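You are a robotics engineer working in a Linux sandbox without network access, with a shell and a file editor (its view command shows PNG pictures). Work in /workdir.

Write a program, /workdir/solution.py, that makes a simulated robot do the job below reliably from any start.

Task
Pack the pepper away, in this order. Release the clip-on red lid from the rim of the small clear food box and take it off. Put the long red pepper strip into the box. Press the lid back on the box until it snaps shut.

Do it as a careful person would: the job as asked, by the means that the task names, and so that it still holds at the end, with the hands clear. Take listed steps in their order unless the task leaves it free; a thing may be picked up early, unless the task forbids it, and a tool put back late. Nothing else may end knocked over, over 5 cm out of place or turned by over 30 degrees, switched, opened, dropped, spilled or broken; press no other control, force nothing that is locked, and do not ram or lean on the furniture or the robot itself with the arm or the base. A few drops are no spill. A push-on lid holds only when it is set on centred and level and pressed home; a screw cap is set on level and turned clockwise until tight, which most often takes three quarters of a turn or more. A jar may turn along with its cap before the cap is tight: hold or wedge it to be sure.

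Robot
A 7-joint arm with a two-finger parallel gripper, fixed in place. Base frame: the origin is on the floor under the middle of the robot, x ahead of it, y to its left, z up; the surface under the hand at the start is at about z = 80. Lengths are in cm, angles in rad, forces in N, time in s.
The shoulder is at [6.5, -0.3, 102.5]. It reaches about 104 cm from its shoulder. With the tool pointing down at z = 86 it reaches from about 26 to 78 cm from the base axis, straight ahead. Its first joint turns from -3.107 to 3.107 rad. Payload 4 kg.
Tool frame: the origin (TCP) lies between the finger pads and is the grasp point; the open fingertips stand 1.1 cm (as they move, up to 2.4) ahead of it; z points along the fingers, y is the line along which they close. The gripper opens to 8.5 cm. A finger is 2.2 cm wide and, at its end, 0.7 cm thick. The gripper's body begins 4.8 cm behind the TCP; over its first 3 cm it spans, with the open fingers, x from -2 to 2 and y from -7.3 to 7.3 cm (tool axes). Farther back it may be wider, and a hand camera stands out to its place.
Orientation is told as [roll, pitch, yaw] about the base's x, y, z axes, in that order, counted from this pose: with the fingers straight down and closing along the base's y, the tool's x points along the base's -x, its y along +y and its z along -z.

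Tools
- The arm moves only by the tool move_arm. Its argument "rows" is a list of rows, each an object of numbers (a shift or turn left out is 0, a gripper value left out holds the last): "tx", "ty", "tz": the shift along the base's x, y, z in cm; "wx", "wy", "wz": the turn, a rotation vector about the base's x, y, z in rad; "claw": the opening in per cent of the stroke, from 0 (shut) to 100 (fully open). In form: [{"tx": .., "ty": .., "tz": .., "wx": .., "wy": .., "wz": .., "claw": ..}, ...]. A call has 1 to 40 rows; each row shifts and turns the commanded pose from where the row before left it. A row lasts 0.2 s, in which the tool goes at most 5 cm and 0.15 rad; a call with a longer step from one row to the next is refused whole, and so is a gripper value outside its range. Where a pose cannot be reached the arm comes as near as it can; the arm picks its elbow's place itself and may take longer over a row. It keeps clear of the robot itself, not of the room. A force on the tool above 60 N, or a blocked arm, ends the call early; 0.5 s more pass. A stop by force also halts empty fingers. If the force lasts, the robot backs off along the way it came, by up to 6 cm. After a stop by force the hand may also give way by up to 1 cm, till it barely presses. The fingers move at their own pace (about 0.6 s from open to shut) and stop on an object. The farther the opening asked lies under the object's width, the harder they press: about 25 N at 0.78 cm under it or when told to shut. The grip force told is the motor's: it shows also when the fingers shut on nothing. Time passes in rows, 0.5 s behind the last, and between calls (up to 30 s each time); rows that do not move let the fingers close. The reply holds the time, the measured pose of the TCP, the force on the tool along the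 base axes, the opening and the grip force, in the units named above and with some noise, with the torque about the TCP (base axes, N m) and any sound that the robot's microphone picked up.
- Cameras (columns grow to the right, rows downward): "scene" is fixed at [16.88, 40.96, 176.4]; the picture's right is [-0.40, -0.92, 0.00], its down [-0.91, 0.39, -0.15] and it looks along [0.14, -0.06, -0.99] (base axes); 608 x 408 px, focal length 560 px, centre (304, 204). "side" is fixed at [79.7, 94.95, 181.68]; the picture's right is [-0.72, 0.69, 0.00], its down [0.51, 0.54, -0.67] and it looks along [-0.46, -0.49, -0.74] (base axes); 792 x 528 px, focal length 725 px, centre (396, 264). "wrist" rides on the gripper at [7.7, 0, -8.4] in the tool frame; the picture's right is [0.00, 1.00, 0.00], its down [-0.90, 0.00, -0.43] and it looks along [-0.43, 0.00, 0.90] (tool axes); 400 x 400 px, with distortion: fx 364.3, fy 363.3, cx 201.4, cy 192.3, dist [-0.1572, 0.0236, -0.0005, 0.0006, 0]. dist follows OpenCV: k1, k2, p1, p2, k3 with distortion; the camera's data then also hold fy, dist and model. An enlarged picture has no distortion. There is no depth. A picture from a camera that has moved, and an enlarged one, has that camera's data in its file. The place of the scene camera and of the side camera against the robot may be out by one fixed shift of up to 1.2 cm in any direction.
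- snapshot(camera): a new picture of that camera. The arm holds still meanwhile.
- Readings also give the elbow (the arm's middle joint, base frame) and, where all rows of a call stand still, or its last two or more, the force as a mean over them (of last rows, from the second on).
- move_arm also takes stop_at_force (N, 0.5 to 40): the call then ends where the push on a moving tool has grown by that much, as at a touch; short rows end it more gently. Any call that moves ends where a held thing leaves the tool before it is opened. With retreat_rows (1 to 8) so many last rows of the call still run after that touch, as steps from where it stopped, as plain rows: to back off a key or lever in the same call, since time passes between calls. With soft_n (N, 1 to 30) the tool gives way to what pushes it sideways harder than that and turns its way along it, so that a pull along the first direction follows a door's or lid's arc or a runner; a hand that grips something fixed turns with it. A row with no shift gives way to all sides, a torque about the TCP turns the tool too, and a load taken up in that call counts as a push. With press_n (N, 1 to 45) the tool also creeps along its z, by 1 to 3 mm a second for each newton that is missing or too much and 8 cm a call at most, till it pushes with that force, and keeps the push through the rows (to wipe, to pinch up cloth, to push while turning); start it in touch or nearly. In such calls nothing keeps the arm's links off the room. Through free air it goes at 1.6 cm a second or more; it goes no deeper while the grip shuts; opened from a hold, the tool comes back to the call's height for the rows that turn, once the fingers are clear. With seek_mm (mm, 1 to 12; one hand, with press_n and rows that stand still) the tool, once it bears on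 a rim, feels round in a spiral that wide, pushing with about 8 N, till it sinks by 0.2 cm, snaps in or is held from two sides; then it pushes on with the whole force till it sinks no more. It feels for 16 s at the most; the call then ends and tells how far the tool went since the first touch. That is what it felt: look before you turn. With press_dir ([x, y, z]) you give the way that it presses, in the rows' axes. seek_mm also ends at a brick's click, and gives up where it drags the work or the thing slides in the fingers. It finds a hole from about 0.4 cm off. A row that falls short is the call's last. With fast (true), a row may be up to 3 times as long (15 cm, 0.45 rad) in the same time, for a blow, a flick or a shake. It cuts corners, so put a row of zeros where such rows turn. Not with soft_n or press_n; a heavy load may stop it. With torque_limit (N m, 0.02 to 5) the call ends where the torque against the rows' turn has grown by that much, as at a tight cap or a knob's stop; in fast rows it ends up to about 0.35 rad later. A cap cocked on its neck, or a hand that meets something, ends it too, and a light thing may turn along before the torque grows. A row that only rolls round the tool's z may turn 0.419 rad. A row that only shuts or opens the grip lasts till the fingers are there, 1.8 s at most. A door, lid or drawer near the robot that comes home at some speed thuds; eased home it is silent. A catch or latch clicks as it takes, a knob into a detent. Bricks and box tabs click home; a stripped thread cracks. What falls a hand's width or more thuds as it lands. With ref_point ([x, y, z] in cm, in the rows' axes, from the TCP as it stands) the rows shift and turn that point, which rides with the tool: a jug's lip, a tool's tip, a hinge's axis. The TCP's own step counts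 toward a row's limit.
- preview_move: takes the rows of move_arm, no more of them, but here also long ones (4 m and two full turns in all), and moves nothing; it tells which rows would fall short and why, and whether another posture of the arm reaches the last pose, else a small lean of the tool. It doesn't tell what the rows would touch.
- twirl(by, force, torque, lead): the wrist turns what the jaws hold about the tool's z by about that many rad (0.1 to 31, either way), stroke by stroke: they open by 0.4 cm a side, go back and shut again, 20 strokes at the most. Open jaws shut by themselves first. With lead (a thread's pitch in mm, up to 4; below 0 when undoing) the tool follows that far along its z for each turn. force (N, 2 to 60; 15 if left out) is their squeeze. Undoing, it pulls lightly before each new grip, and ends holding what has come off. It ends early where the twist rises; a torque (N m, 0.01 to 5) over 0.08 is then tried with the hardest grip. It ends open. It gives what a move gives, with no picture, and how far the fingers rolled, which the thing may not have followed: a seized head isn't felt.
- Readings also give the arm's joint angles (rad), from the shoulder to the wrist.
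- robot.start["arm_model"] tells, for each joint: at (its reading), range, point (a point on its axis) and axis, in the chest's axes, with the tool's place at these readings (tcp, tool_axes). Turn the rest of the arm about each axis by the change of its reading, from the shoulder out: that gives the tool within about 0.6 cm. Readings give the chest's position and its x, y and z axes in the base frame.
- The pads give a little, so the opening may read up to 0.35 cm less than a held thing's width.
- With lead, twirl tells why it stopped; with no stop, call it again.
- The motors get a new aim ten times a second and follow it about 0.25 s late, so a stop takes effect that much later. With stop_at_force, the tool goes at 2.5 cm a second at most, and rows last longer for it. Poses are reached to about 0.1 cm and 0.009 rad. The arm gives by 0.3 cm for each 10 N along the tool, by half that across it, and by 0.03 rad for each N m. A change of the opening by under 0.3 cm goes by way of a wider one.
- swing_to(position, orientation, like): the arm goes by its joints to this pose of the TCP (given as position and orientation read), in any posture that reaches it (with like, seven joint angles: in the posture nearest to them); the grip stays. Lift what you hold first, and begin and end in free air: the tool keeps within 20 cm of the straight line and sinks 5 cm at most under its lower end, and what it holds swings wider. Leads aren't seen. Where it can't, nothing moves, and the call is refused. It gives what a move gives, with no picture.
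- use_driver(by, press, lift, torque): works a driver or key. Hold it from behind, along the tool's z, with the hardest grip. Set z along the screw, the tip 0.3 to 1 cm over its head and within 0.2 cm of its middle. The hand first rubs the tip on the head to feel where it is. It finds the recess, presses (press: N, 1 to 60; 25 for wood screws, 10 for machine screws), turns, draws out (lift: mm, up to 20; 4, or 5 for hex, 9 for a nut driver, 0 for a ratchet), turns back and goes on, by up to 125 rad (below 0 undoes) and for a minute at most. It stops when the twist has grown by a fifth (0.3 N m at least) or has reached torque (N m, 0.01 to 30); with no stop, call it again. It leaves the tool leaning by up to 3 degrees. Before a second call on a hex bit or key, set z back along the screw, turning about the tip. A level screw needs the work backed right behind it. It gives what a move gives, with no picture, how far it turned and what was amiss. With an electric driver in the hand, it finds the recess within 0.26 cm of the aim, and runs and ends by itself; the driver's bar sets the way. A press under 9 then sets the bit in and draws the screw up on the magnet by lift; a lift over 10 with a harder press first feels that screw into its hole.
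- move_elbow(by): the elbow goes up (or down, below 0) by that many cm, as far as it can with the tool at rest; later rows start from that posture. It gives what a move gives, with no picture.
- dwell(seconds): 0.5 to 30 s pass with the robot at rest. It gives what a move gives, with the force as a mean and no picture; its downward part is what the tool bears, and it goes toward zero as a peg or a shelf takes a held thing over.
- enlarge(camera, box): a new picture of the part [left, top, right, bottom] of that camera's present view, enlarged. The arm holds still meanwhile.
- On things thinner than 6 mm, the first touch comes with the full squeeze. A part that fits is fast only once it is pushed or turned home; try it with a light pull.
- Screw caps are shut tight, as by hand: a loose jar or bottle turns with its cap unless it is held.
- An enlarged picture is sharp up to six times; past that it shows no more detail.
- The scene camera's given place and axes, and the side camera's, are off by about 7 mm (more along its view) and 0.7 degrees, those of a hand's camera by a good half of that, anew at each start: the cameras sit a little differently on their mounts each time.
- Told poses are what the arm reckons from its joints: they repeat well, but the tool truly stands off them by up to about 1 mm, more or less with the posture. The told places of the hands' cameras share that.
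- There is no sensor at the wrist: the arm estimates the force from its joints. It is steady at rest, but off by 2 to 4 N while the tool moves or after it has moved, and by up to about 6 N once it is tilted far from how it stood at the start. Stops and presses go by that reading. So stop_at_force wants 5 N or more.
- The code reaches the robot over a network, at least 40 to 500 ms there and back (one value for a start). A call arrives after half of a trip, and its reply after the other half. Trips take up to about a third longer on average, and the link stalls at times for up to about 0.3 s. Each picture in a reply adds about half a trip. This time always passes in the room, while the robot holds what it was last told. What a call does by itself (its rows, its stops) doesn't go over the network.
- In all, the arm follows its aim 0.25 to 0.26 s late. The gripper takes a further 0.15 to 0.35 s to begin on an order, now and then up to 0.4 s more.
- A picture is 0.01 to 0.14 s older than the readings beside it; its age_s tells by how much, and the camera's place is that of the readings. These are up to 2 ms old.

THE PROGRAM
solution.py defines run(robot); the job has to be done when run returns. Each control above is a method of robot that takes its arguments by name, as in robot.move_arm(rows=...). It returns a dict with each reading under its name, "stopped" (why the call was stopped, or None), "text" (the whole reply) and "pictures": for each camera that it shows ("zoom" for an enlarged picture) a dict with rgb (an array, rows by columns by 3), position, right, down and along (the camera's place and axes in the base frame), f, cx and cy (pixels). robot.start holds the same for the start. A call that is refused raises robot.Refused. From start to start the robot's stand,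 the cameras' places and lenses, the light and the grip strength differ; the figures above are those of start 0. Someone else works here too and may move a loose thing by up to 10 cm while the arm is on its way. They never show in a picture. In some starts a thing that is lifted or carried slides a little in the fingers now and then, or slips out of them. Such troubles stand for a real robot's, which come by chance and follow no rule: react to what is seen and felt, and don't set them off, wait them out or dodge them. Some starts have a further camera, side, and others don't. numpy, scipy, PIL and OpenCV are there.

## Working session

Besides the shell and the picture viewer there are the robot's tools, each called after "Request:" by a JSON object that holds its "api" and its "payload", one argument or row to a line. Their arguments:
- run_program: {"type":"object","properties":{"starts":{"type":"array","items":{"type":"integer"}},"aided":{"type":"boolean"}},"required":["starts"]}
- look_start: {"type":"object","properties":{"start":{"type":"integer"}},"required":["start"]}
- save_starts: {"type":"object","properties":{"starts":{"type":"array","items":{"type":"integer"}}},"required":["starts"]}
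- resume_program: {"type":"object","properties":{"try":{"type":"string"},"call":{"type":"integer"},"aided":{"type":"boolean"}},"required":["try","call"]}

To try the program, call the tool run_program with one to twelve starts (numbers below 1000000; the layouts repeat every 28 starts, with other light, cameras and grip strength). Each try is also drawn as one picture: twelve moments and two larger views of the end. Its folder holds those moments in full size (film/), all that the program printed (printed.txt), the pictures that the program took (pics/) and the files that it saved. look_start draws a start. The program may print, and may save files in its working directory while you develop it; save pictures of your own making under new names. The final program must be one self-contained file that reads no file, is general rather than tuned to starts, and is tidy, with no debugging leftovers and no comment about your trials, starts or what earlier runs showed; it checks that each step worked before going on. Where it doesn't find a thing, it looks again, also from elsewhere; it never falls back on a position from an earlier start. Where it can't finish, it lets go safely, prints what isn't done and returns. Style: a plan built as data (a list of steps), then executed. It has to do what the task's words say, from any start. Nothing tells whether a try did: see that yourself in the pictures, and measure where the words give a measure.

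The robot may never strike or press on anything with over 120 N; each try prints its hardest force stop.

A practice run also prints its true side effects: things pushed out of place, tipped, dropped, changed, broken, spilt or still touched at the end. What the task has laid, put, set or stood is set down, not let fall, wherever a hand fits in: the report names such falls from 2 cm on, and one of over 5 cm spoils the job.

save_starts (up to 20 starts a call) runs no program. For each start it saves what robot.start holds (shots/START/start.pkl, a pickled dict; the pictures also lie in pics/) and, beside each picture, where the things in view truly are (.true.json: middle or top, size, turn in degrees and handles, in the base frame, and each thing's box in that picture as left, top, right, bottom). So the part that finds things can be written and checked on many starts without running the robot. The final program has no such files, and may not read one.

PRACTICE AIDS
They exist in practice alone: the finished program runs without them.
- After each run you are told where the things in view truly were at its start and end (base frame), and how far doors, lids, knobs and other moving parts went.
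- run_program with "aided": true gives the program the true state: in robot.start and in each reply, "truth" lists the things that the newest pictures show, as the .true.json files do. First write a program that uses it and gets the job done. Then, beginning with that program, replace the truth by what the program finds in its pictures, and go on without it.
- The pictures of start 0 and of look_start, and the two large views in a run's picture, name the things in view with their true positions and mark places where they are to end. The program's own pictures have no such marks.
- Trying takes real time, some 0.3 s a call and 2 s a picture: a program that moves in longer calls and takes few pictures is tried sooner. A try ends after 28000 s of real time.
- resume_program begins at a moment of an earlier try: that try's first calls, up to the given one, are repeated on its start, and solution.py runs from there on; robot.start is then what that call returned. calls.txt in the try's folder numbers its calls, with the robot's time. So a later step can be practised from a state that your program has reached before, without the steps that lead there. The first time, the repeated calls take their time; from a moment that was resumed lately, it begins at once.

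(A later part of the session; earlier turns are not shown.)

```bash
cd /workdir && cat src/d_job.py; cat devtail.py; cat lg.sh
```

```text
# ---------------------------------------------------------------- the steps

def wrist_reach(hand):
    """How far the arm's wrist is from its shoulder with the hand at this pose; 73 is the most."""
    return np.linalg.norm(placed(hand, [0, 0, 31.0]) - SHOULDER)


def leeway(hand, width, thing, size, top):
    """How far the fingers and their knuckles, this wide apart, keep from a thing that is as high as `top`."""
    profile = [(0, -2.2), (0.7, -2.2), (0.9, 0), (2, 1.2), (3.15, 2.3), (3.15, 3.5)]
    points = placed(hand, [(x, side * (width / 2 + y), z) for y, z in profile for side in (1, -1) for x in (-1.1, 1.1)])
    return np.maximum(outside(thing, size, points), points[:, 2] - top).min()


def by_tips(xy, z, heading, lean):
    """The hand's pose that brings its fingertips to this place."""
    return compose(pose_at(xy, z, heading, lean=lean), pose_at((0, 0), FINGERS))


def both_ends(pose):
    return [pose, facing(pose, pose[3] + math.pi)]


def at_flap(lid, back=0.0, up=0.0):
    """The hand's pose for pinching the flap at the lid's rear end by its two edges."""
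    return compose(lid, pose_at((-9.15 - back, 0), 0.55 + up))


class Job:
    """The steps and their checks. It remembers where each thing was last seen."""

    def __init__(self, robot):
        self.arm = Arm(robot)
        self.eyes = Eyes(self.arm)
        hand, scene = self.arm.pose(), View(robot.start["pictures"]["scene"])
        self.lid = self.first_sight(scene, LID_SHUT, LID_SIZE, hand)
        self.pepper = self.first_sight(scene, PEPPER_DOWN, PEPPER_SIZE, hand)
        self.box = None
        self.hold = None             # the held lid's pose in the hand's axes
        self.hold_bias = None        # what the hand camera makes of it, less what it is
        self.put_down = None         # how to get rid of what the hand holds

    @staticmethod
    def first_sight(view, z, size, hand):
        """The red patch most like a thing of this size; with none, the search is to begin under the hand."""
        blobs = [blob for blob in red_blobs(view, z) if blob.unlike(size) < 1.5]
        if not blobs:
            return pose_at(hand, z, bearing(hand))
        blob = min(blobs, key=lambda blob: blob.unlike(size))
        return pose_at(blob.xy, z, blob.yaw)

    def let_go(self):
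        """Set down whatever the hand holds, and lift the hand clear."""
        put_down, self.put_down = self.put_down, None
        if put_down and self.arm.holds():
            put_down()
        self.arm.rise()

    # The box with its lid on

    def face_lid(self):
        """Count the lid from the end that the arm reaches best when it lies low to prise."""
        self.lid = min(both_ends(self.lid),
                       key=lambda end: abs(wrist_reach(compose(end, pose_at((-8, 0), -3, lean=1.08))) - 48))

    def survey(self):
        """Find the shut box, and learn from three views of its lid how the hand camera sits."""
        self.face_lid()
        self.arm.unfold(pose_at(self.lid, max(self.arm.pose()[2], RIM + 22), self.lid[3]))
        self.lid = self.eyes.lid(self.lid)
        self.face_lid()
        heading = self.lid[3]
        turned = heading - math.copysign(2.1, wrap(heading - bearing(self.lid)))
        blobs = [self.eyes.lid_blob(self.lid[:2], LID_SHUT, *how) for how in ((heading, 21), (turned, 25), (heading, 36))]
        error, fits = fit_camera(blobs) if all(blobs) else (None, 0)
        if fits < 0.85:
            raise Trouble("the views of the lid do not agree")
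        self.eyes.error = error
        self.box = pose_at(self.lid, RIM, heading)

    def surveyed(self):
        return self.box is not None

    def unclip(self):
        """Hold the box by its sides under one end of the lid, and tip the fingers up against the lid's edge."""
        arm = self.arm
        self.lid = self.eyes.lid(self.lid)
        self.face_lid()
        lid = pose_at(self.lid, LID_SHUT, self.lid[3])
        self.box = pose_at(lid, RIM, lid[3])

        def hand(back, z, swing=0.0):
            return compose(pose_at(lid, 0, lid[3]), pose_at((-back, 0), z, lean=1.082 - swing))

        low = COUNTER + 2.55
        arm.travel(hand(13, low + 8), width=8.5)
        arm.creep(hand(12, low))
        self.eyes.confirm_lid(lid)
        try:
            arm.creep(hand(5.8, low))
            arm.claw(0)
            arm.follow([hand(5.3 + 0.5 * math.cos(swing) + 0.65 * math.sin(swing),
                             low + 0.65 * (1 - math.cos(swing)) + 0.5 * math.sin(swing), swing)
                        for swing in np.linspace(0.02, 0.64, 32)])
        finally:
            arm.claw(8.5)
            for back, up, step in ((1, 0, 0.3), (5.5, 1, 1.5)):
                arm.go(arm.pose() + [*(-back * ahead(lid[3])), up, 0, 0, 0], step)
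        arm.rise()

    def unclipped(self):
        return self.arm.sounds[-1:] == ["pop"]

    # The lid in the hand

    def see_lid(self):
        """Look for the lid; one that lies flat on the box or on the counter is at a known height."""
        self.lid = self.eyes.lid(self.lid)
        for z in (RIM, LID_DOWN):
            if tilt(self.lid) < LEVEL and -0.45 < self.lid[2] - z < 0.25:
                self.lid = pose_at(self.lid, z, self.lid[3])
                return z
        return None

    def seen_hold(self, guess, spread):
        hand = self.arm.pose()
        for blob in red_blobs(self.eyes.snap(), hand[2])[:1]:
            hold, fits = robust_fit(lambda hold: off_lid(blob, compose(hand, hold)), guess, spread)
            if fits > 0.4:
                return hold
        raise Trouble("the lid does not sit well in the fingers")

    def take_lid(self, place):
        """Pinch the flap that is easier to get at. `place` is where the lid is to go if something goes wrong."""
        def cost(end):
            hand = at_flap(end, 1.45)
            squeeze = max(0, 0.6 - leeway(hand, FLAP_WIDTH + 0.8, self.box, BOX_SIZE, RIM))
            return 5 * squeeze + max(0, wrist_reach(hand) - 68) + abs(wrap(end[3] - self.box[3]))

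        arm = self.arm
        lid = self.lid = min(both_ends(self.lid), key=cost)
        arm.travel(at_flap(lid, 1.45, 5.5), width=FLAP_WIDTH + 0.8)
        self.eyes.confirm_lid(lid)
        arm.creep(at_flap(lid, 1.45))
        try:
            arm.creep(at_flap(lid))
            arm.claw(0)
            if abs(arm.state["grip_width"] - FLAP_WIDTH) > 0.4:
                raise Trouble("the fingers missed the lid's flap")
            self.hold = compose(inverse(arm.pose()), lid) * [1, 0, 1, 0, 0, 1]
            self.hold_bias = self.seen_hold(self.hold, [1, 1, 1, 0.02, 0.005, 0.001]) - self.hold
        except Trouble:
            self.release_lid()
            raise
        self.put_down = lambda: self.set_lid_down(place)

    def hand_for(self, lid):
        return compose(lid, inverse(self.hold))

    def carry_lid(self, lid, step):
        """Bring the held lid to a pose, and make up for it if it has slid in the fingers on the way."""
        for _ in range(3):
            self.arm.go(self.hand_for(lid), step)
            self.lid = compose(self.arm.pose(), self.hold)
            if not self.arm.holds():
                raise Trouble("the lid slipped out of the fingers")
            seen = self.seen_hold(self.hold + self.hold_bias, [1, 0.1, 1, 0.005, 0.005, 0.03]) - self.hold_bias
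            if np.linalg.norm((seen - self.hold) * [1, 1, 1, 9, 9, 9]) < 0.3:
                return
            self.hold = seen

    def lift_lid_to(self, place):
        """Lift the lid straight up and carry it over a place, with its free end a little high."""
        lid = compose(self.arm.pose(), self.hold)
        self.carry_lid(lid + [0, 0, 2.5, 0, 0, 0], 0.7)
        self.carry_lid(pose_at(lid, RIM + 5, lid[3], lean=0.12), 2)
        self.carry_lid(pose_at(place, RIM + 5, place[3], lean=0.12), 3)

    def release_lid(self):
        self.put_down = None
        self.arm.claw(FLAP_WIDTH + 1.1)
        self.arm.back(1.4)
        self.arm.rise()

    def set_lid_down(self, place):
        place = facing(place, self.arm.pose()[3])
        self.lift_lid_to(place)
        self.carry_lid(pose_at(place, LID_DOWN + 1.2, place[3]), 2)
        self.arm.go(self.hand_for(pose_at(place, LID_DOWN - 0.4, place[3])), 0.2, touch=5)
        self.release_lid()

    def free_place(self):
        """A place for the lid on bare counter: near the box, within reach, and off the pepper's way to the box."""
        box = self.box
        view = self.eyes.above(placed(box, [-15, 0, 0]), COUNTER + Eyes.WIDE + 4, box[3])
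        covered = clutter(view, box)
        footprint = np.vstack([ring(LID_SIZE, inset, 0) for inset in np.arange(-4, 3)] +
                              [[(x, y, 0) for x in np.arange(-13, 6.0) for y in np.arange(-2.5, 3)]])
        way = np.linspace(self.pepper[:3], box[:3], 20)

        def cost(place):
            crowding = max(0, 5 - outside(box, BOX_SIZE, placed(place, ring(LID_SIZE, 0, 0))).min())
            crossing = max(0, 8 - outside(place, LID_SIZE, way).min())
            stretch = max(0, abs(gap(at_flap(place), SHOULDER) - 49) - 16)
            return 150 * covered(placed(place, footprint)) + 5 * (crowding + stretch) + crossing + 0.3 * gap(place, box)

        return min((compose(box, pose_at((x, y), LID_DOWN - RIM)) for x in np.arange(-30, 5, 1.5)
                    for y in np.arange(-21, 22, 1.5)), key=cost)

    def take_lid_off(self):
        place = self.free_place()
        self.see_lid()
        self.take_lid(place)
        self.set_lid_down(place)

    def lid_is_off(self):
        resting = self.see_lid()
        if resting != LID_DOWN:
            box, shows = fit_box(self.eyes.snap(), self.lid) if resting is None else (None, 0)
            self.box = facing(box if shows > 0.25 else pose_at(self.lid, RIM, self.lid[3]), self.box[3])
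        return resting == LID_DOWN

    # The pepper strip

    def feel_down(self, hand):
        """Lower the hand from over a pose until it touches, a little under that pose at the latest."""
        self.arm.creep(hand + [0, 0, 1.5, 0, 0, 0])
        self.arm.go(hand - [0, 0, 0.7, 0, 0, 0], 0.15, touch=5)

    def drag_pepper(self, heading, floor):
        """Lay the shut fingertips on the strip and draw it back against this heading."""
        arm, hand = self.arm, by_tips(self.pepper, floor + 1.7, heading, 0.35)
        arm.travel(hand + [0, 0, 6, 0, 0, 0], width=0)
        self.feel_down(hand)
        arm.follow([arm.pose() - [*(way * ahead(heading)), 0, 0, 0, 0] for way in np.linspace(0, 6, 16)], press_n=6)
        self.pepper[:2] -= 6 * ahead(heading)
        arm.rise()

    def pepper_grip(self):
        """A pose to grip the strip in, after drawing it to where there is room for that.

        The hand leans along the strip, so that, held upright, it puts one end on the box's floor.
        """
        for _ in range(4):
            pepper = self.pepper = self.eyes.pepper(self.pepper, self.lid)
            on_lid = outside(self.lid, LID_SIZE, pepper[:3]) < 0
            floor = LID_DOWN + 0.5 if on_lid else COUNTER
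            grips = [by_tips(pepper, floor + 0.3, end[3], 0.3) for end in both_ends(pepper)]
            grip = min(grips, key=lambda hand: 5 * max(0, wrist_reach(hand) - 70) + abs(wrap(hand[3] - self.box[3])))
            things = [(self.box, BOX_SIZE, RIM)] + [(self.lid, LID_SIZE, LID_DOWN + 0.9)] * (not on_lid)
            close = [(thing, size) for thing, size, top in things if leeway(grip, 4.2, thing, size, top) < 0.2]
            if close:
                ways = np.linspace(-math.pi, math.pi, 36)
                spots = pepper[:3] - np.column_stack([3 * np.cos(ways), 3 * np.sin(ways), 0 * ways])
                self.drag_pepper(ways[np.argmax(np.min([outside(*thing[:2], spots) for thing in things], axis=0))], floor)
            elif wrist_reach(grip) > 71.5:
                self.drag_pepper(bearing(pepper), floor)
            else:
                return grip
        raise Trouble("there is no room to grip the pepper strip")

    def take_pepper(self):
        """Grip the strip just over what it lies on, closing step by step so as not to crush it."""
        arm, grip = self.arm, self.pepper_grip()
        arm.travel(grip + [0, 0, 6, 0, 0, 0], width=4.2)
        if not any(gap(blob.xy, self.pepper) < 0.8 for blob in red_blobs(self.eyes.snap(), PEPPER_DOWN, self.lid)):
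            raise Trouble("the pepper strip is no longer where it was")
        self.feel_down(grip)
        grip[2] = arm.pose()[2] + 0.3
        arm.go(grip, 0.3)
        for width in np.arange(2.9, 0.9, -0.32):
            arm.claw(width)
            if arm.state["gripper_force"] > 5 and arm.state["grip_width"] > width + 0.2:
                self.put_down = lambda: self.set_pepper_down(grip)
                return
        arm.claw(4.2)
        raise Trouble("the fingers missed the pepper strip")

    def carry_pepper(self, hand, step):
        try:
            self.arm.go(hand, step)
        finally:
            self.pepper[:2] = self.arm.pose()[:2]
        if not self.arm.holds():
            raise Trouble("the pepper strip slipped out of the fingers")

    def set_pepper_down(self, hand):
        self.arm.rise(RIM + 6)
        self.carry_pepper(pose_at(hand, RIM + 6, *hand[3:]), 3)
        self.carry_pepper(hand + [0, 0, 1.8, 0, 0, 0], 1.5)
        self.arm.go(hand, 0.25, touch=5)
        self.put_down = None
        self.arm.claw(self.arm.state["grip_width"] + 0.8)
        self.arm.rise(step=2)

    def pack_pepper(self):
        self.take_pepper()
        hand = self.arm.pose()
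        self.carry_pepper(hand + [0, 0, 2, 0, 0, 0], 1)
        self.carry_pepper(pose_at(hand, RIM + 6, *hand[3:]), 2)
        for _ in range(4):
            over = facing(pose_at(self.box, RIM + 6, self.box[3]), bearing(self.box) + wrap(hand[3] - bearing(hand)) / 2)
            self.carry_pepper(over, 3)
            box, shows = fit_box(self.eyes.snap(), self.box)
            if shows > 0.25 and gap(box, over) < 0.6 and abs(wrap(box[3] - over[3], math.pi)) < 0.1:
                self.set_pepper_down(pose_at(over, COUNTER + 4.3, over[3]))
                return
            self.box, _ = self.eyes.box(self.box)
        raise Trouble("the box is not under the hand")

    def pepper_is_in(self):
        self.box, view = self.eyes.box(self.box)
        return any(blob.area > 5 and outside(self.box, BOX_SIZE, [*blob.xy, RIM]) < -1.2
                   for blob in red_blobs(view, PEPPER_DOWN, self.lid))

    # The lid back on

    def seat_lid(self):
        """Hook one long side of the lid over the rim, draw it snug, and lower the other side."""
        def hooked(roll, out, up):
            half = BOX_SIZE[1] / 2
            return compose(box, pose_at((0, half * (math.cos(roll) - 1) - out), half * math.sin(roll) + up, roll=roll))

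        self.take_lid(self.lid)
        box = facing(self.box, self.lid[3])
        self.lift_lid_to(box)
        self.carry_lid(hooked(0.25, 0.5, 2.8), 1.5)
        self.arm.go(self.hand_for(hooked(0.25, 0.5, 0.15)), 0.25, touch=6)
        path = [hooked(0.25, out, 0.15) for out in np.linspace(0.5, -0.3, 7)[1:]]
        path += [hooked(0.25 * (1 - share), -0.3 - 0.5 * share, 0.15) for share in np.linspace(0, 1, 16)[1:]]
        self.arm.follow([self.hand_for(lid) for lid in path], touch=6)
        self.lid = compose(self.arm.pose(), self.hold)
        self.release_lid()

    def lid_is_on(self):
        return self.see_lid() == RIM

    def press_lid(self):
        """Press with the shut fingers: in the middle, then if need be harder and toward each end."""
        arm, lid = self.arm, self.lid
        for along, force in ((0, 25), (0, 35), (4, 30), (-4, 30)):
            top = compose(lid, pose_at((along, 0), 0.5 + FINGERS))
            arm.travel(top + [0, 0, 3.5, 0, 0, 0], width=0)
            self.eyes.confirm_lid(lid)
            if not arm.go(top - [0, 0, 1, 0, 0, 0], 0.25, touch=5):
                raise Trouble("the fingers do not meet the lid")
            arm.call("move_arm", rows=[{"tz": 0.0}] * 8, press_n=force)
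            arm.rise()
            if not self.unclipped():
                break
        arm.claw(8.5)

    def lid_is_shut(self):
        return not self.unclipped() and self.lid_is_on()


Step = namedtuple("Step", "name act done tries")

PLAN = [
    Step("find the food box", Job.survey, Job.surveyed, 4),
    Step("release the lid from the rim", Job.unclip, Job.unclipped, 5),
    Step("take the lid off", Job.take_lid_off, Job.lid_is_off, 10),
    Step("put the pepper strip into the box", Job.pack_pepper, Job.pepper_is_in, 8),
    Step("set the lid on the box", Job.seat_lid, Job.lid_is_on, 8),
    Step("press the lid until it snaps shut", Job.press_lid, Job.lid_is_shut, 4),
]


def execute(plan, job):
    """Do each step whose check does not hold. After a failure, go through the checks again from the top.

    Returns the steps that are left undone.
    """
    at, acted, failures = 0, False, Counter()
    while at < len(plan):
        step = plan[at]
        try:
            if step.done(job):
                at, acted = at + 1, False
            elif acted:
                raise Trouble("it did not work")
            else:
                step.act(job)
                acted = True
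        except Trouble as trouble:
            print(f"Trying to {step.name}: {trouble}")
            try:
                job.let_go()
            except Trouble as another:
                print(f"Letting go: {another}")
            failures[step] += 1
            if failures[step] >= step.tries:
                break
            at, acted = 0, False
    return plan[at:]


def run(robot):
    for step in execute(PLAN, Job(robot)):
        print(f"Not done: {step.name}")


class _Spy:
    def __init__(s, r):
        s._r = r; s.start = r.start; s.Refused = r.Refused; s.n = 0; s.T = {}
    def __getattr__(s, name):
        f = getattr(s._r, name)
        def g(**kw):
            try:
                r = f(**kw)
            except s.Refused as e:
                print('REFUSED', name, str(e)[:150]); raise
            s.n += 1
            if name in ('snapshot', 'enlarge'):
                o = ['%s %s y%s t%s' % (t['name'], t['centre'], t.get('yaw'), t.get('tilt')) for t in r.get('truth', []) if t['name'] in ('lid', 'food box', 'pepper strip')]
                print('  #%d %s %s' % (s.n, kw.get('camera'), ' | '.join(o)))
            elif name == 'preview_move':
                print('  #%d preview %s' % (s.n, r['text'][:200].replace('\n', ' / ')))
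            else:
                ex = [l[:90] for l in r['text'].split('\n') if l.split(':')[0] not in ('clock', 'position', 'orientation', 'force', 'mean force', 'ft_torque', 'grip_width', 'gripper_force', 'joint angles', 'elbow', 'chest position', 'chest axes', "joints allow a turn about the tool's z of")]
                print('  #%d t=%.0f %s p%s o%s F%s w%s/%s j%s %s %s' % (s.n, r['clock'], 'n%d' % len(kw['rows']) if 'rows' in kw else name, r['position'], np.round(r['orientation'], 2).tolist(), np.round(r['force']).astype(int).tolist(), r['grip_width'], r['gripper_force'], np.round(r['joint angles'], 1).tolist(), ' '.join(ex), 'STOP=' + r['stopped'][:40] if r['stopped'] else ''))
            return r
        return g
def _fmt(v):
    if isinstance(v, np.ndarray): return str(np.round(v, 2).tolist())
    if isinstance(v, tuple): return ' '.join(_fmt(x) for x in v if not isinstance(x, View))
    if isinstance(v, float): return '%.2f' % v
    return str(v)
def _trace(f, name):
    def g(*a, **k):
        r = f(*a, **k); print('    >', name, _fmt(r)); return r
    return g
for _n in ('fit_box', 'fit_lid', 'fit_camera'):
    globals()[_n] = _trace(globals()[_n], _n)
for _n in ('seen_hold', 'free_place', 'pepper_grip'):
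    setattr(Job, _n, _trace(getattr(Job, _n), _n))
def _named(step):
    def act(job):
        print('    == ' + step.name); step.act(job)
    return step._replace(act=act, done=_trace(step.done, step.done.__name__))
PLAN = [_named(s) for s in PLAN]
_run = run
def run(robot):
    import io, contextlib, traceback
    buf = io.StringIO()
    try:
        with contextlib.redirect_stdout(buf):
            _run(_Spy(robot))
    except Exception:
        buf.write(traceback.format_exc())
    open('log.txt', 'w').write(buf.getvalue())
    print('\n'.join(l for l in buf.getvalue().split('\n') if not l.startswith(('  #', '    >', '    ==')))[-600:])
#!/bin/bash
# lg.sh run from to : compact log
sed -n "${2:-1},${3:-999}p" runs/$1/log.txt | sed 's/food box/box/; s/pepper strip \[/pep [/; s/the force on the tool changed.*STOP=.*/TOUCH/; s/out of reach, approached as far as the arm can/OOR/; s/; the commanded.*//; s/, /,/g' | cut -c1-${4:-170}
```

```bash
cd /workdir && ./lg.sh 030_start17 1 32 260; ls runs | tail -20; cat runs/030_start17/calls.txt | head -14
```

```text
    > surveyed False
    == find the box
  #1 t=3 swing_to p[22.08,54.34,109.6] o[-0.0,0.0,-0.79] F[-1,1,1] w8.53/0.1 j[1.3,0.7,0.2,0.8,-0.1,1.7,1.1]  
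  #2 t=5 n7 p[24.38,52.02,100.47] o[0.0,0.44,-0.8] F[0,0,0] w8.53/0.1 j[1.0,0.5,-0.0,1.4,-0.5,1.2,1.5]  
  #3 wrist box [22.6,53.7,83.0] y-45.0 t0 | pep [54.5,48.9,81.2] y-45.0 t1 | lid [22.6,53.7,85.9] y-45.0 t0
    > fit_lid [22.24,53.83,85.51,2.35,-0.0,0.0] 1.00
  #4 t=7 n3 p[24.56,51.56,95.82] o[0.0,0.44,-0.79] F[-1,0,1] w8.53/0.0 j[1.0,0.6,-0.0,1.5,-0.5,1.1,1.6]  
  #5 wrist box [22.6,53.7,83.0] y-45.0 t0 | pep [54.5,48.9,81.2] y-45.0 t1 | lid [22.6,53.7,85.9] y-45.0 t0
  #6 t=14 n29 p[19.45,52.88,99.72] o[-0.0,0.44,-2.77] F[0,0,-1] w8.53/0.0 j[1.7,0.5,0.2,1.5,0.4,1.0,-1.3] stops so far: 1 stopped in row 25: the arm was blocked (arm near the robot's body)
Trying to find the box: stopped in row 25: the arm was blocked (arm near the robot's body)
    > surveyed False
    == find the box
  #7 t=22 swing_to p[22.24,53.87,108.08] o[0.0,0.0,-0.79] F[0,0,0] w8.53/0.0 j[1.4,0.6,0.2,0.9,-0.1,1.7,1.1] stops so far: 1 
  #8 t=24 n7 p[24.56,51.43,100.02] o[-0.0,0.44,-0.79] F[-1,0,1] w8.53/0.0 j[1.0,0.5,0.0,1.4,-0.5,1.2,1.6] stops so far: 1 
  #9 wrist box [22.6,53.7,83.0] y-45.0 t0 | pep [54.5,48.9,81.2] y-45.0 t1 | lid [22.6,53.7,85.9] y-45.0 t0
    > fit_lid [22.23,53.82,85.53,2.35,-0.0,0.01] 1.00
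  #10 t=26 n3 p[24.55,51.54,95.89] o[-0.0,0.44,-0.79] F[0,-1,0] w8.53/0.0 j[1.0,0.6,0.1,1.5,-0.5,1.1,1.6] stops so far: 1 
  #11 wrist box [22.6,53.7,83.0] y-45.0 t0 | pep [54.5,48.9,81.2] y-45.0 t1 | lid [22.6,53.7,85.9] y-45.0 t0
  #12 t=34 n29 p[19.03,52.97,99.9] o[0.0,0.44,-2.88] F[0,0,-1] w8.53/0.1 j[1.7,0.5,0.2,1.4,0.4,1.1,-1.4] stops so far: 1 
  #13 wrist box [22.6,53.7,83.0] y-45.0 t0 | pep [54.5,48.9,81.2] y-45.0 t1 | lid [22.6,53.7,85.9] y-45.0 t0
  #14 t=40 n29 p[24.61,51.51,110.9] o[0.0,0.44,-0.79] F[0,0,2] w8.53/0.0 j[0.7,0.5,-0.4,1.1,-0.2,1.4,1.2] stops so far: 1 
  #15 wrist box [22.6,53.7,83.0] y-45.0 t0 | pep [54.5,48.9,81.2] y-45.0 t1 | lid [22.6,53.7,85.9] y-45.0 t0
    > fit_camera [0.25,0.36,-0.34,-0.0,-0.0,-0.0] 0.98
    > surveyed True
    > unclipped False
    == release the lid from the rim
  #16 t=42 n5 p[24.65,51.5,100.06] o[0.0,0.44,-0.79] F[0,-1,0] w8.53/0.1 j[0.7,0.6,-0.5,1.4,-0.2,1.1,1.3] stops so far: 1 
  #17 wrist box [22.6,53.7,83.0] y-45.0 t0 | pep [54.5,48.9,81.2] y-45.0 t1 | lid [22.6,53.7,85.9] y-45.0 t0
    > fit_lid [22.66,53.69,85.87,2.35,-0.0,0.0] 1.00
  #18 t=45 n10 p[31.8,44.49,93.55] o[0.0,1.09,-0.79] F[0,-1,1] w8.53/0.1 j[0.1,1.0,-0.7,1.6,-0.6,1.0,2.1] stops so far: 1 
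  #19 t=47 n3 p[31.75,44.45,90.61] o[0.01,1.08,-0.78] F[0,0,2] w8.53/0.1 j[0.1,1.0,-0.7,1.6,-0.6,1.0,2.1] stops so far: 1 
  #20 t=49 move_elbow p[31.78,44.44,90.58] o[0.01,1.08,-0.78] F[0,-1,1] w8.53/0.1 j[0.5,0.9,-0.1,1.6,-1.0,1.3,2.5] OOR: row 1 stops so far: 1 
028_start6
028_start7
028_start8
028_start9
029_start14
029_start15
029_start2
029_start7
030_start16
030_start17
030_start18
030_start19
030_start2
030_start20
030_start21
030_start22
030_start23
030_start24
030_start25
030_start26
1 3.2 s swing_to
2 5.2 s move_arm
3 5.4 s snapshot
4 6.8 s move_arm
5 6.9 s snapshot
6 14.2 s move_arm
7 22.1 s swing_to
8 24.1 s move_arm
9 24.2 s snapshot
10 25.6 s move_arm
11 25.8 s snapshot
12 33.6 s move_arm
13 33.8 s snapshot
14 40.3 s move_arm
```

```bash
cd /workdir && cat runs/030_start16/log.txt | cut -c1-200 | head -150
```

```text
    > surveyed False
    == find the food box
  #1 t=6 swing_to p[18.51, 49.5, 116.32] o[0.0, -0.0, -0.79] F[0, 1, 0] w8.51/0.1 j[1.4, 0.5, 0.1, 0.8, -0.1, 1.8, 1.1]  
  #2 t=8 n7 p[20.86, 47.06, 100.39] o[0.0, 0.44, -0.79] F[1, -1, -2] w8.51/0.0 j[1.0, 0.4, 0.0, 1.6, -0.5, 1.1, 1.6]  
  #3 wrist food box [19.1, 50.2, 83.0] y-45.0 t0 | pepper strip [50.9, 45.3, 81.2] y-45.0 t1 | lid [19.1, 50.2, 85.9] y-45.0 t0
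    > fit_lid [19.29, 50.2, 85.89, 2.36, 0.02, 0.01] 1.00
  #4 t=10 n3 p[21.57, 47.89, 95.83] o[0.0, 0.44, -0.78] F[1, 0, -3] w8.51/0.1 j[1.0, 0.5, 0.0, 1.6, -0.5, 1.0, 1.7]  
  #5 wrist food box [19.1, 50.2, 83.0] y-45.0 t0 | pepper strip [50.9, 45.3, 81.2] y-45.0 t1 | lid [19.1, 50.2, 85.9] y-45.0 t0
  #6 t=19 n29 p[16.04, 49.38, 99.92] o[0.0, 0.44, -2.88] F[2, 0, -2] w8.51/0.0 j[1.7, 0.4, 0.1, 1.6, 0.5, 1.1, -1.6]  
  #7 wrist food box [19.1, 50.2, 83.0] y-45.0 t0 | pepper strip [50.9, 45.3, 81.2] y-45.0 t1 | lid [19.1, 50.2, 85.9] y-45.0 t0
  #8 t=26 n29 p[21.63, 47.86, 110.96] o[0.0, 0.45, -0.78] F[1, -1, -1] w8.51/0.1 j[0.6, 0.4, -0.7, 1.3, -0.2, 1.3, 1.2]  
  #9 t=28 move_elbow p[21.62, 47.86, 110.96] o[0.0, 0.45, -0.78] F[0, 0, -2] w8.51/0.1 j[0.7, 0.4, -0.5, 1.3, -0.2, 1.3, 1.3] out of reach, approached as far as the arm can: row 1 
  #10 wrist food box [19.1, 50.2, 83.0] y-45.0 t0 | pepper strip [50.9, 45.3, 81.2] y-45.0 t1 | lid [19.1, 50.2, 85.9] y-45.0 t0
    > fit_camera [-0.16, -0.24, 0.03, -0.0, 0.0, -0.0] 0.93
    > surveyed True
    > unclipped False
    == release the lid from the rim
  #11 t=30 n5 p[21.63, 47.88, 100.43] o[-0.0, 0.44, -0.79] F[1, 0, 0] w8.51/0.0 j[0.7, 0.5, -0.4, 1.5, -0.3, 1.1, 1.4]  
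  #12 wrist food box [19.1, 50.2, 83.0] y-45.0 t0 | pepper strip [50.9, 45.3, 81.2] y-45.0 t1 | lid [19.1, 50.2, 85.9] y-45.0 t0
    > fit_lid [19.03, 50.21, 85.85, 2.36, -0.0, 0.01] 1.00
  #13 t=34 n10 p[28.2, 41.03, 93.59] o[-0.0, 1.08, -0.78] F[2, -1, -2] w8.51/0.1 j[0.1, 0.9, -0.7, 1.8, -0.7, 1.0, 2.2]  
  #14 t=36 n3 p[28.22, 40.99, 90.54] o[-0.0, 1.08, -0.79] F[0, 2, -2] w8.51/0.0 j[0.1, 0.9, -0.7, 1.8, -0.7, 1.0, 2.3]  
  #15 t=38 move_elbow p[28.21, 40.99, 90.56] o[0.0, 1.08, -0.79] F[1, 1, -3] w8.51/0.0 j[0.3, 0.8, -0.2, 1.8, -1.0, 1.2, 2.5] out of reach, approached as far as the arm can: row 1 
  #16 t=42 n18 p[27.52, 41.73, 82.58] o[-0.0, 1.08, -0.79] F[1, 2, -2] w8.51/0.0 j[0.4, 1.0, -0.2, 1.8, -1.0, 1.1, 2.7]  
  #17 wrist food box [19.1, 50.2, 83.0] y-45.0 t0 | pepper strip [50.9, 45.3, 81.2] y-45.0 t1 | lid [19.1, 50.2, 85.9] y-45.0 t0
  #18 t=46 n14 p[23.15, 46.04, 82.56] o[-0.0, 1.08, -0.78] F[0, 1, -3] w8.51/0.0 j[0.4, 1.0, -0.3, 1.8, -1.1, 1.0, 2.7]  
  #19 t=48 n3 p[23.19, 46.04, 82.58] o[0.0, 1.08, -0.78] F[0, 1, -2] w7.75/43.6 j[0.4, 1.0, -0.3, 1.8, -1.1, 1.0, 2.7]  
  #20 t=56 n32 p[23.41, 46.01, 83.27] o[0.0, 0.47, -0.78] F[2, 1, 4] w7.75/43.4 j[0.9, 0.7, 0.0, 1.8, -0.7, 0.7, 2.0] heard: pop 
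  #21 t=58 n3 p[23.44, 45.97, 83.22] o[0.0, 0.47, -0.78] F[1, 1, -2] w8.51/0.1 j[0.9, 0.7, 0.0, 1.8, -0.7, 0.7, 2.0]  
  #22 t=60 n7 p[24.07, 45.2, 82.91] o[0.0, 0.45, -0.78] F[1, 0, -2] w8.51/0.0 j[0.9, 0.7, 0.0, 1.8, -0.7, 0.7, 2.0]  
  #23 t=62 n7 p[27.96, 41.3, 83.95] o[0.0, 0.45, -0.78] F[1, 1, -3] w8.51/0.1 j[0.8, 0.6, 0.0, 1.8, -0.7, 0.8, 2.1]  
  #24 t=65 n8 p[27.93, 41.31, 93.54] o[0.0, 0.45, -0.78] F[0, 0, -2] w8.51/0.0 j[0.9, 0.5, 0.1, 1.7, -0.6, 1.0, 1.9]  
    > unclipped True
  #25 t=67 n6 p[21.35, 47.92, 100.42] o[-0.0, 0.44, -0.78] F[1, -1, 0] w8.51/0.0 j[1.1, 0.4, 0.1, 1.6, -0.5, 1.1, 1.6]  
  #26 wrist food box [18.9, 50.5, 83.0] y-45.0 t0 | pepper strip [50.9, 45.3, 81.2] y-45.0 t1 | lid [18.8, 50.5, 86.1] y-45.0 t0
    > fit_lid [18.84, 50.47, 85.98, 2.36, -0.0, 0.02] 1.00
    > lid_is_off False
    == take the lid off
  #27 t=70 n10 p[31.78, 37.48, 118.99] o[-0.0, 0.44, -0.78] F[1, 1, -1] w8.51/0.1 j[0.8, 0.3, 0.2, 1.1, -0.5, 1.8, 1.6]  
  #28 wrist food box [18.9, 50.5, 83.0] y-45.0 t0 | pepper strip [50.9, 45.3, 81.2] y-45.0 t1 | lid [18.8, 50.5, 86.1] y-45.0 t0
    > free_place [28.42, 30.33, 81.8, 2.36, 0.0, -0.0]
  #29 t=74 n10 p[21.06, 48.16, 100.57] o[0.0, 0.45, -0.78] F[1, -1, -1] w8.51/0.1 j[1.1, 0.4, 0.1, 1.6, -0.5, 1.1, 1.6]  
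  #30 wrist food box [18.9, 50.5, 83.0] y-45.0 t0 | pepper strip [50.9, 45.3, 81.2] y-45.0 t1 | lid [18.8, 50.5, 86.1] y-45.0 t0
    > fit_lid [18.83, 50.47, 85.98, 2.36, -0.0, 0.01] 0.99
  #31 t=77 n7 p[26.34, 42.93, 93.65] o[0.0, -0.0, -0.78] F[0, 2, -1] w5.83/0.0 j[1.3, 0.5, 0.2, 1.6, -0.1, 1.1, 1.3]  
  #32 t=79 n3 p[26.35, 42.96, 92.12] o[0.0, -0.0, -0.78] F[0, 1, 0] w5.83/0.0 j[1.3, 0.5, 0.2, 1.6, -0.1, 1.0, 1.3]  
  #33 wrist food box [18.9, 50.5, 83.0] y-45.0 t0 | pepper strip [50.9, 45.3, 81.2] y-45.0 t1 | lid [18.8, 50.5, 86.1] y-45.0 t0
  #34 t=83 n13 p[26.36, 42.96, 86.6] o[0.0, 0.0, -0.78] F[0, -2, -2] w5.83/0.0 j[1.3, 0.6, 0.2, 1.7, -0.2, 0.9, 1.4]  
  #35 t=84 n4 p[25.33, 44.05, 86.69] o[0.0, -0.0, -0.78] F[1, -1, -2] w5.83/0.0 j[1.3, 0.6, 0.2, 1.7, -0.2, 0.9, 1.3]  
  #36 t=86 n3 p[25.35, 44.03, 86.7] o[0.0, -0.0, -0.78] F[0, -2, -2] w5.0/43.4 j[1.3, 0.6, 0.2, 1.7, -0.2, 0.9, 1.3]  
  #37 wrist food box [18.9, 50.5, 83.0] y-45.0 t0 | pepper strip [50.9, 45.3, 81.2] y-45.0 t1 | lid [18.9, 50.5, 86.1] y-45.0 t0
    > seen_hold [9.23, 0.03, -0.42, 0.0, -0.0, 0.0]
  #38 t=89 n7 p[25.37, 44.04, 89.24] o[0.0, -0.0, -0.78] F[0, 1, 0] w5.0/43.4 j[1.3, 0.6, 0.2, 1.6, -0.1, 1.0, 1.3]  
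  #39 wrist food box [18.9, 50.5, 83.0] y-45.0 t0 | pepper strip [50.9, 45.3, 81.2] y-45.0 t1 | lid [18.8, 50.5, 88.6] y-45.0 t0
    > seen_hold [9.21, 0.06, -0.41, -0.0, -0.01, 0.01]
  #40 t=91 n3 p[25.31, 44.02, 90.56] o[-0.0, 0.12, -0.78] F[-1, 2, -1] w5.0/43.6 j[1.2, 0.5, 0.2, 1.7, -0.2, 1.0, 1.5]  
  #41 wrist food box [18.9, 50.5, 83.0] y-45.0 t0 | pepper strip [50.9, 45.3, 81.2] y-45.0 t1 | lid [18.8, 50.5, 91.0] y-45.0 t7
    > seen_hold [9.18, 0.08, -0.39, -0.0, -0.01, 0.02]
  #42 t=95 n13 p[34.89, 23.87, 90.6] o[0.0, 0.11, -0.78] F[1, 1, -2] w5.0/43.8 j[0.8, 0.3, 0.2, 1.9, -0.2, 0.9, 2.0]  
  #43 wrist food box [18.9, 50.5, 83.0] y-45.0 t0 | pepper strip [50.9, 45.3, 81.2] y-45.0 t1 | lid [28.4, 30.4, 91.0] y-45.0 t7
    > seen_hold [9.22, 0.05, -0.38, 0.0, -0.01, 0.01]
  #44 t=98 n7 p[34.88, 23.84, 83.55] o[0.0, 0.0, -0.78] F[-1, 0, -2] w5.0/43.4 j[0.9, 0.5, 0.2, 2.1, -0.2, 0.6, 1.9]  
  #45 wrist food box [18.9, 50.5, 83.0] y-45.0 t0 | pepper strip [50.9, 45.3, 81.2] y-45.0 t1 | lid [28.4, 30.4, 83.0] y-45.0 t0
    > seen_hold [9.2, 0.04, -0.31, 0.0, -0.01, 0.01]
  #46 t=102 n8 p[34.88, 23.9, 82.49] o[0.0, 0.0, -0.78] F[1, 1, 0] w5.0/43.3 j[0.9, 0.5, 0.2, 2.1, -0.2, 0.6, 1.9] stopped in row 8: the force on the tool changed by as much as was asked; the commande
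  #47 t=103 n3 p[34.88, 23.9, 82.5] o[0.0, 0.0, -0.78] F[1, 1, -1] w6.16/0.1 j[0.9, 0.5, 0.2, 2.1, -0.2, 0.6, 1.9]  
  #48 t=105 n5 p[35.89, 22.88, 82.48] o[0.0, 0.0, -0.78] F[1, 1, -1] w6.16/0.0 j[0.8, 0.5, 0.2, 2.1, -0.2, 0.6, 1.9]  
  #49 t=108 n8 p[35.9, 22.92, 93.59] o[0.0, 0.0, -0.78] F[0, 1, -2] w6.16/0.0 j[0.8, 0.3, 0.2, 1.9, -0.1, 0.9, 1.8]  
  #50 t=110 n7 p[30.68, 27.96, 97.46] o[-0.01, 0.44, -0.78] F[0, 1, -2] w6.16/0.1 j[0.7, 0.3, 0.2, 1.8, -0.5, 1.2, 2.1]  
  #51 wrist food box [18.9, 50.5, 83.0] y-45.0 t0 | pepper strip [50.9, 45.3, 81.2] y-45.0 t1 | lid [28.4, 30.4, 81.8] y-45.0 t0
    > fit_lid [28.39, 30.41, 81.76, 2.36, -0.0, 0.01] 1.00
    > lid_is_off True
  #52 t=114 n9 p[21.11, 48.13, 100.13] o[0.0, 0.44, -0.79] F[-1, 0, 0] w6.16/0.1 j[1.1, 0.4, 0.1, 1.6, -0.5, 1.1, 1.6]  
  #53 wrist food box [18.9, 50.5, 83.0] y-45.0 t0 | pepper strip [50.9, 45.3, 81.2] y-45.0 t1 | lid [28.4, 30.4, 81.8] y-45.0 t0
    > fit_box [18.82, 50.5, 86.1, 2.36, 0.0, 0.0] 0.67
    > pepper_is_in False
    == put the pepper strip into the box
  #54 t=120 n22 p[47.73, 42.25, 95.21] o[0.0, 0.44, -2.33] F[0, 1, -3] w6.16/0.0 j[1.2, 0.5, 0.6, 1.7, -0.6, 0.7, 0.5]  
  #55 wrist food box [18.9, 50.5, 83.0] y-45.0 t0 | pepper strip [50.9, 45.3, 81.2] y-45.0 t1 | lid [28.4, 30.4, 81.8] y-45.0 t0
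    > pepper_grip [51.41, 44.88, 82.59, 2.37, 0.0, 0.3]
  #56 t=126 n22 p[51.4, 44.88, 88.56] o[0.0, 0.3, -0.77] F[0, 1, -2] w4.16/0.1 j[0.7, 1.0, 0.1, 0.9, -0.4, 1.4, 1.9]  
  #57 wrist food box [18.9, 50.5, 83.0] y-45.0 t0 | pepper strip [50.9, 45.3, 81.2] y-45.0 t1 | lid [28.4, 30.4, 81.8] y-45.0 t0
  #58 t=129 n10 p[51.34, 44.9, 84.1] o[-0.0, 0.3, -0.78] F[0, 0, -1] w4.16/0.1 j[0.7, 1.0, 0.1, 0.9, -0.4, 1.3, 1.9]  
  #59 t=133 n15 p[51.4, 44.88, 82.86] o[0.0, 0.3, -0.77] F[0, 1, 2] w4.16/0.2 j[0.7, 1.0, 0.1, 1.0, -0.4, 1.2, 1.9] stopped in row 12: the force on the tool changed by as much as was asked; the comman
  #60 t=134 n3 p[51.38, 44.86, 83.15] o[-0.0, 0.3, -0.77] F[1, 1, 1] w4.16/0.1 j[0.7, 1.0, 0.1, 1.0, -0.4, 1.3, 1.9]  
  #61 t=136 n3 p[51.37, 44.85, 83.12] o[-0.0, 0.3, -0.77] F[1, 2, 1] w2.89/0.1 j[0.7, 1.0, 0.1, 1.0, -0.4, 1.3, 1.9]  
  #62 t=137 n3 p[51.37, 44.85, 83.12] o[-0.0, 0.3, -0.77] F[1, 2, 1] w2.56/0.1 j[0.7, 1.0, 0.1, 1.0, -0.4, 1.3, 1.9]  
  #63 t=139 n3 p[51.37, 44.85, 83.12] o[-0.0, 0.3, -0.77] F[1, 2, 1] w2.39/3.2 j[0.7, 1.0, 0.1, 1.0, -0.4, 1.3, 1.9]  
  #64 t=141 n3 p[51.37, 44.85, 83.12] o[-0.0, 0.3, -0.77] F[1, 2, 1] w2.32/14.6 j[0.7, 1.0, 0.1, 1.0, -0.4, 1.3, 1.9]  
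  #65 t=143 n5 p[51.35, 44.87, 85.14] o[-0.0, 0.3, -0.77] F[0, -1, 0] w2.32/14.9 j[0.7, 1.0, 0.1, 0.9, -0.4, 1.3, 1.9]  
  #66 t=145 n7 p[51.36, 44.84, 92.16] o[-0.0, 0.3, -0.77] F[1, 1, -1] w2.32/14.7 j[0.7, 0.9, 0.1, 0.8, -0.4, 1.5, 1.8]  
  #67 t=150 n19 p[18.83, 50.51, 91.99] o[0.0, 0.0, -0.78] F[0, 0, 0] w2.32/15.7 j[1.4, 0.6, 0.2, 1.4, -0.1, 1.1, 1.1]  
  #68 wrist food box [18.9, 50.5, 83.0] y-45.0 t0 | pepper strip [18.8, 50.6, 90.0] y-46.0 t17 | lid [28.4, 30.4, 81.8] y-45.0 t0
    > fit_box [18.72, 50.53, 86.1, 2.36, 0.0, 0.0] 0.45
  #69 t=153 n3 p[18.82, 50.54, 92.19] o[-0.0, -0.0, -0.78] F[0, 1, -1] w2.32/15.0 j[1.4, 0.6, 0.2, 1.4, -0.1, 1.1, 1.1]  
  #70 t=155 n8 p[18.81, 50.46, 86.09] o[0.0, 0.0, -0.78] F[2, -1, 0] w2.32/15.1 j[1.4, 0.7, 0.2, 1.5, -0.1, 1.0, 1.2]  
  #71 t=158 n8 p[18.88, 50.52, 84.28] o[0.0, 0.0, -0.78] F[1, 0, 0] w2.32/15.4 j[1.4, 0.7, 0.2, 1.5, -0.1, 0.9, 1.2]  
  #72 t=159 n3 p[18.88, 50.52, 84.31] o[0.0, 0.0, -0.78] F[1, -1, 0] w3.08/0.1 j[1.4, 0.7, 0.2, 1.5, -0.1, 0.9, 1.2]  
  #73 t=162 n9 p[18.85, 50.51, 93.63] o[0.0, 0.0, -0.78] F[1, 1, 0] w3.08/0.1 j[1.4, 0.6, 0.2, 1.4, -0.1, 1.2, 1.1]  
  #74 t=164 n7 p[21.11, 48.15, 100.14] o[0.0, 0.44, -0.78] F[1, 0, -2] w3.08/0.0 j[1.0, 0.4, 0.1, 1.6, -0.5, 1.1, 1.6]  
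  #75 wrist food box [18.9, 50.5, 83.0] y-45.0 t0 | pepper strip [19.0, 50.4, 81.2] y-44.0 t14 | lid [28.4, 30.4, 81.8] y-45.0 t0
    > fit_box [18.81, 50.52, 86.1, 2.36, 0.0, 0.0] 0.52
    > pepper_is_in True
  #76 t=168 n9 p[30.67, 28.09, 96.28] o[0.0, 0.44, -0.78] F[0, 0, -1] w3.08/0.1 j[0.6, 0.3, 0.2, 1.9, -0.5, 1.2, 2.1]  
  #77 wrist food box [18.9, 50.5, 83.0] y-45.0 t0 | pepper strip [19.0, 50.4, 81.2] y-44.0 t14 | lid [28.4, 30.4, 81.8] y-45.0 t0
    > fit_lid [28.41, 30.42, 81.76, 2.36, -0.01, 0.0] 0.99
    > lid_is_on False
    == set the lid on the box
  #78 t=171 n7 p[35.91, 22.96, 93.6] o[-0.0, 0.0, -0.79] F[2, 2, 0] w5.79/0.1 j[0.8, 0.3, 0.2, 1.9, -0.1, 1.0, 1.8]  
  #79 t=173 n4 p[35.88, 22.86, 87.86] o[-0.0, -0.0, -0.79] F[1, 0, -1] w5.79/0.1 j[0.8, 0.4, 0.2, 2.0, -0.1, 0.8, 1.8]  
  #80 wrist food box [18.9, 50.5, 83.0] y-45.0 t0 | pepper strip [19.0, 50.4, 81.2] y-44.0 t14 | lid [28.4, 30.4, 81.8] y-45.0 t0
  #81 t=177 n13 p[35.93, 22.91, 82.37] o[0.0, 0.0, -0.79] F[1, 0, -1] w5.79/0.1 j[0.8, 0.5, 0.2, 2.1, -0.2, 0.6, 1.9]  
  #82 t=178 n4 p[34.9, 23.94, 82.36] o[-0.0, -0.0, -0.78] F[-1, -1, -1] w5.79/0.0 j[0.8, 0.5, 0.2, 2.1, -0.2, 0.6, 1.8]  
  #83 t=180 n3 p[34.88, 23.91, 82.38] o[0.0, -0.0, -0.79] F[-1, 0, -1] w5.0/43.1 j[0.8, 0.5, 0.2, 2.1, -0.2, 0.6, 1.8]  
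  #84 wrist food box [18.9, 50.5, 83.0] y-45.0 t0 | pepper strip [19.0, 50.4, 81.2] y-44.0 t14 | lid [28.4, 30.4, 81.8] y-45.0 t0
    > seen_hold [9.22, 0.08, -0.31, 0.0, -0.01, 0.0]
  #85 t=183 n7 p[34.89, 23.93, 84.86] o[0.0, -0.0, -0.79] F[-1, 1, -1] w5.0/43.6 j[0.9, 0.4, 0.2, 2.0, -0.2, 0.7, 1.8]  
  #86 wrist food box [18.9, 50.5, 83.0] y-45.0 t0 | pepper strip [19.0, 50.4, 81.2] y-44.0 t14 | lid [28.4, 30.4, 84.3] y-45.0 t0
    > seen_hold [9.15, 0.06, -0.26, 0.0, -0.01, 0.02]
  #87 t=186 n6 p[34.89, 23.87, 90.6] o[0.0, 0.12, -0.78] F[0, -1, -2] w5.0/43.9 j[0.7, 0.3, 0.2, 2.0, -0.2, 0.9, 1.9]  
  #88 wrist food box [18.9, 50.5, 83.0] y-45.0 t0 | pepper strip [19.0, 50.4, 81.2] y-44.0 t14 | lid [28.4, 30.3, 91.1] y-45.0 t7
    > seen_hold [9.21, 0.07, -0.33, 0.0, -0.01, 0.01]
  #89 t=190 n13 p[25.27, 44.11, 90.58] o[0.0, 0.12, -0.78] F[1, 0, -2] w5.0/43.9 j[1.2, 0.5, 0.1, 1.7, -0.2, 0.9, 1.4]  
  #90 wrist food box [18.9, 50.5, 83.0] y-45.0 t0 | pepper strip [19.0, 50.4, 81.2] y-44.0 t14 | lid [18.8, 50.5, 91.2] y-45.0 t7
    > seen_hold [9.14, 0.06, -0.25, 0.0, -0.01, 0.01]
  #91 t=192 n5 p[25.92, 44.51, 90.55] o[-0.25, -0.0, -0.78] F[0, 0, -1] w5.0/43.9 j[1.2, 0.7, 0.2, 1.3, -0.2, 1.4, 1.4]  
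  #92 wrist food box [18.9, 50.5, 83.0] y-45.0 t0 | pepper strip [19.0, 50.4, 81.2] y-44.0 t14 | lid [19.3, 50.9, 90.0] y-45.0 t14
    > seen_hold [9.19, 0.1, -0.27, 0.0, -0.01, 0.01]
  #93 t=196 n11 p[25.93, 44.66, 87.95] o[-0.25, -0.0, -0.78] F[1, 0, -1] w5.0/43.8 j[1.2, 0.8, 0.2, 1.3, -0.2, 1.3, 1.4]  
  #94 t=201 n21 p[24.84, 43.56, 86.87] o[0.01, -0.0, -0.77] F[0, 0, 0] w5.0/43.5 j[1.3, 0.6, 0.2, 1.7, -0.1, 0.9, 1.3]  
  #95 t=203 n3 p[24.83, 43.56, 86.88] o[0.01, -0.0, -0.77] F[1, 0, 0] w6.16/0.0 j[1.3, 0.6, 0.2, 1.7, -0.1, 0.9, 1.3]  
  #96 t=205 n5 p[25.83, 42.59, 86.88] o[0.01, -0.0, -0.77] F[-1, 0, -1] w6.16/0.1 j[1.2, 0.6, 0.2, 1.7, -0.1, 0.9, 1.3]  
  #97 t=207 n6 p[25.76, 42.62, 93.57] o[0.01, -0.0, -0.77] F[-1, -1, -1] w6.16/0.1 j[1.3, 0.5, 0.2, 1.6, -0.1, 1.1, 1.3]  
  #98 t=210 n7 p[20.63, 47.64, 100.84] o[-0.0, 0.44, -0.77] F[1, 0, -1] w6.16/0.1 j[1.0, 0.4, 0.0, 1.6, -0.5, 1.1, 1.6]  
  #99 wrist food box [18.3, 50.0, 83.0] y-44.0 t0 | pepper strip [18.5, 49.9, 81.2] y-44.0 t14 | lid [18.3, 50.0, 86.1] y-44.0 t0
    > fit_lid [18.29, 49.98, 85.95, 2.37, 0.01, 0.01] 0.99
    > lid_is_on True
    > lid_is_shut False
    == press the lid until it snaps shut
  #100 t=212 n7 p[18.32, 49.96, 92.45] o[0.0, 0.0, -0.77] F[-1, 1, -1] w0.0/31.7 j[1.4, 0.6, 0.2, 1.5, -0.1, 1.1, 1.1]  
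  #101 wrist food box [18.3, 50.0, 83.0] y-44.0 t0 | pepper strip [18.5, 49.9, 81.2] y-44.0 t14 | lid [18.3, 50.0, 86.1] y-44.0 t0
  #102 t=218 n18 p[18.29, 49.94, 88.91] o[0.0, 0.0, -0.78] F[0, 0, 1] w0.0/34.2 j[1.4, 0.6, 0.2, 1.5, -0.1, 1.0, 1.1] stopped in row 17: the force on the tool changed by as much as was asked; the comm
  #103 t=220 n8 p[18.33, 50.11, 88.74] o[0.01, 0.0, -0.78] F[-1, -6, 24] w0.0/33.7 j[1.4, 0.6, 0.2, 1.5, -0.1, 1.0, 1.1] heard: snap 
  #104 t=222 n5 p[18.27, 50.01, 92.12] o[-0.0, -0.0, -0.78] F[0, 0, 0] w0.0/32.0 j[1.4, 0.6, 0.2, 1.4, -0.1, 1.1, 1.1]  
  #105 t=224 n3 p[18.27, 50.0, 92.08] o[-0.0, -0.0, -0.78] F[0, -1, 0] w8.51/0.0 j[1.4, 0.6, 0.2, 1.4, -0.1, 1.1, 1.1]  
  #106 t=226 n7 p[20.65, 47.63, 100.65] o[0.0, 0.44, -0.77] F[2, 0, -1] w8.51/0.1 j[1.0, 0.4, 0.0, 1.6, -0.5, 1.1, 1.6]  
  #107 wrist food box [18.3, 50.1, 83.0] y-44.0 t0 | pepper strip [18.5, 50.0, 81.2] y-44.0 t14 | lid [18.3, 50.1, 85.9] y-44.0 t0
    > fit_lid [18.3, 50.06, 85.84, 2.37, 0.02, 0.01] 1.00
    > lid_is_shut True
```

```bash
cd /workdir && ls runs/030_start17 runs/030_start17/film; grep -l "blocked" runs/*/log.txt runs/*/printed.txt 2>/dev/null; grep -h "blocked" runs/*/log.txt | cut -c1-250 | head
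```

```text
runs/030_start17:
calls.txt
film
film.png
log.txt
pics
printed.txt
solution.py

runs/030_start17/film:
00_0s.png
01_22s.png
02_40s.png
03_59s.png
04_79s.png
05_90s.png
06_108s.png
07_121s.png
08_143s.png
09_170s.png
10_190s.png
11_217s.png
runs/027_start39/log.txt
runs/028_start15/log.txt
runs/030_start17/log.txt
runs/030_start17/printed.txt
  #9 t=19 n8 p[43.98, 13.48, 91.34] o[0.03, 1.06, -1.53] F[0, -1, 2] w8.51/0.0 j[2.2, -2.0, 1.0, 2.0, 1.1, 1.4, 0.6] the upper arm leant on something, up to 60 N hardest press of base, trunk or arm so far: 54 N stops so far: 1 stopped in row 8: the a
  #11 t=21 n8 p[44.03, 14.03, 91.76] o[0.03, 1.03, -1.55] F[0, 2, -1] w8.51/0.0 j[2.2, -1.9, 1.0, 2.0, 1.1, 1.3, 0.5] the upper arm leant on something, up to 18 N stops so far: 1 stopped in row 8: the arm was blocked (upper arm on something outside);
  #6 t=14 n29 p[19.45, 52.88, 99.72] o[-0.0, 0.44, -2.77] F[0, 0, -1] w8.53/0.0 j[1.7, 0.5, 0.2, 1.5, 0.4, 1.0, -1.3] stops so far: 1 stopped in row 25: the arm was blocked (arm near the robot's body); the commanded pose is  STOP=stopped in row 25: t
Trying to find the food box: stopped in row 25: the arm was blocked (arm near the robot's body); the commanded pose is now the measured one
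```

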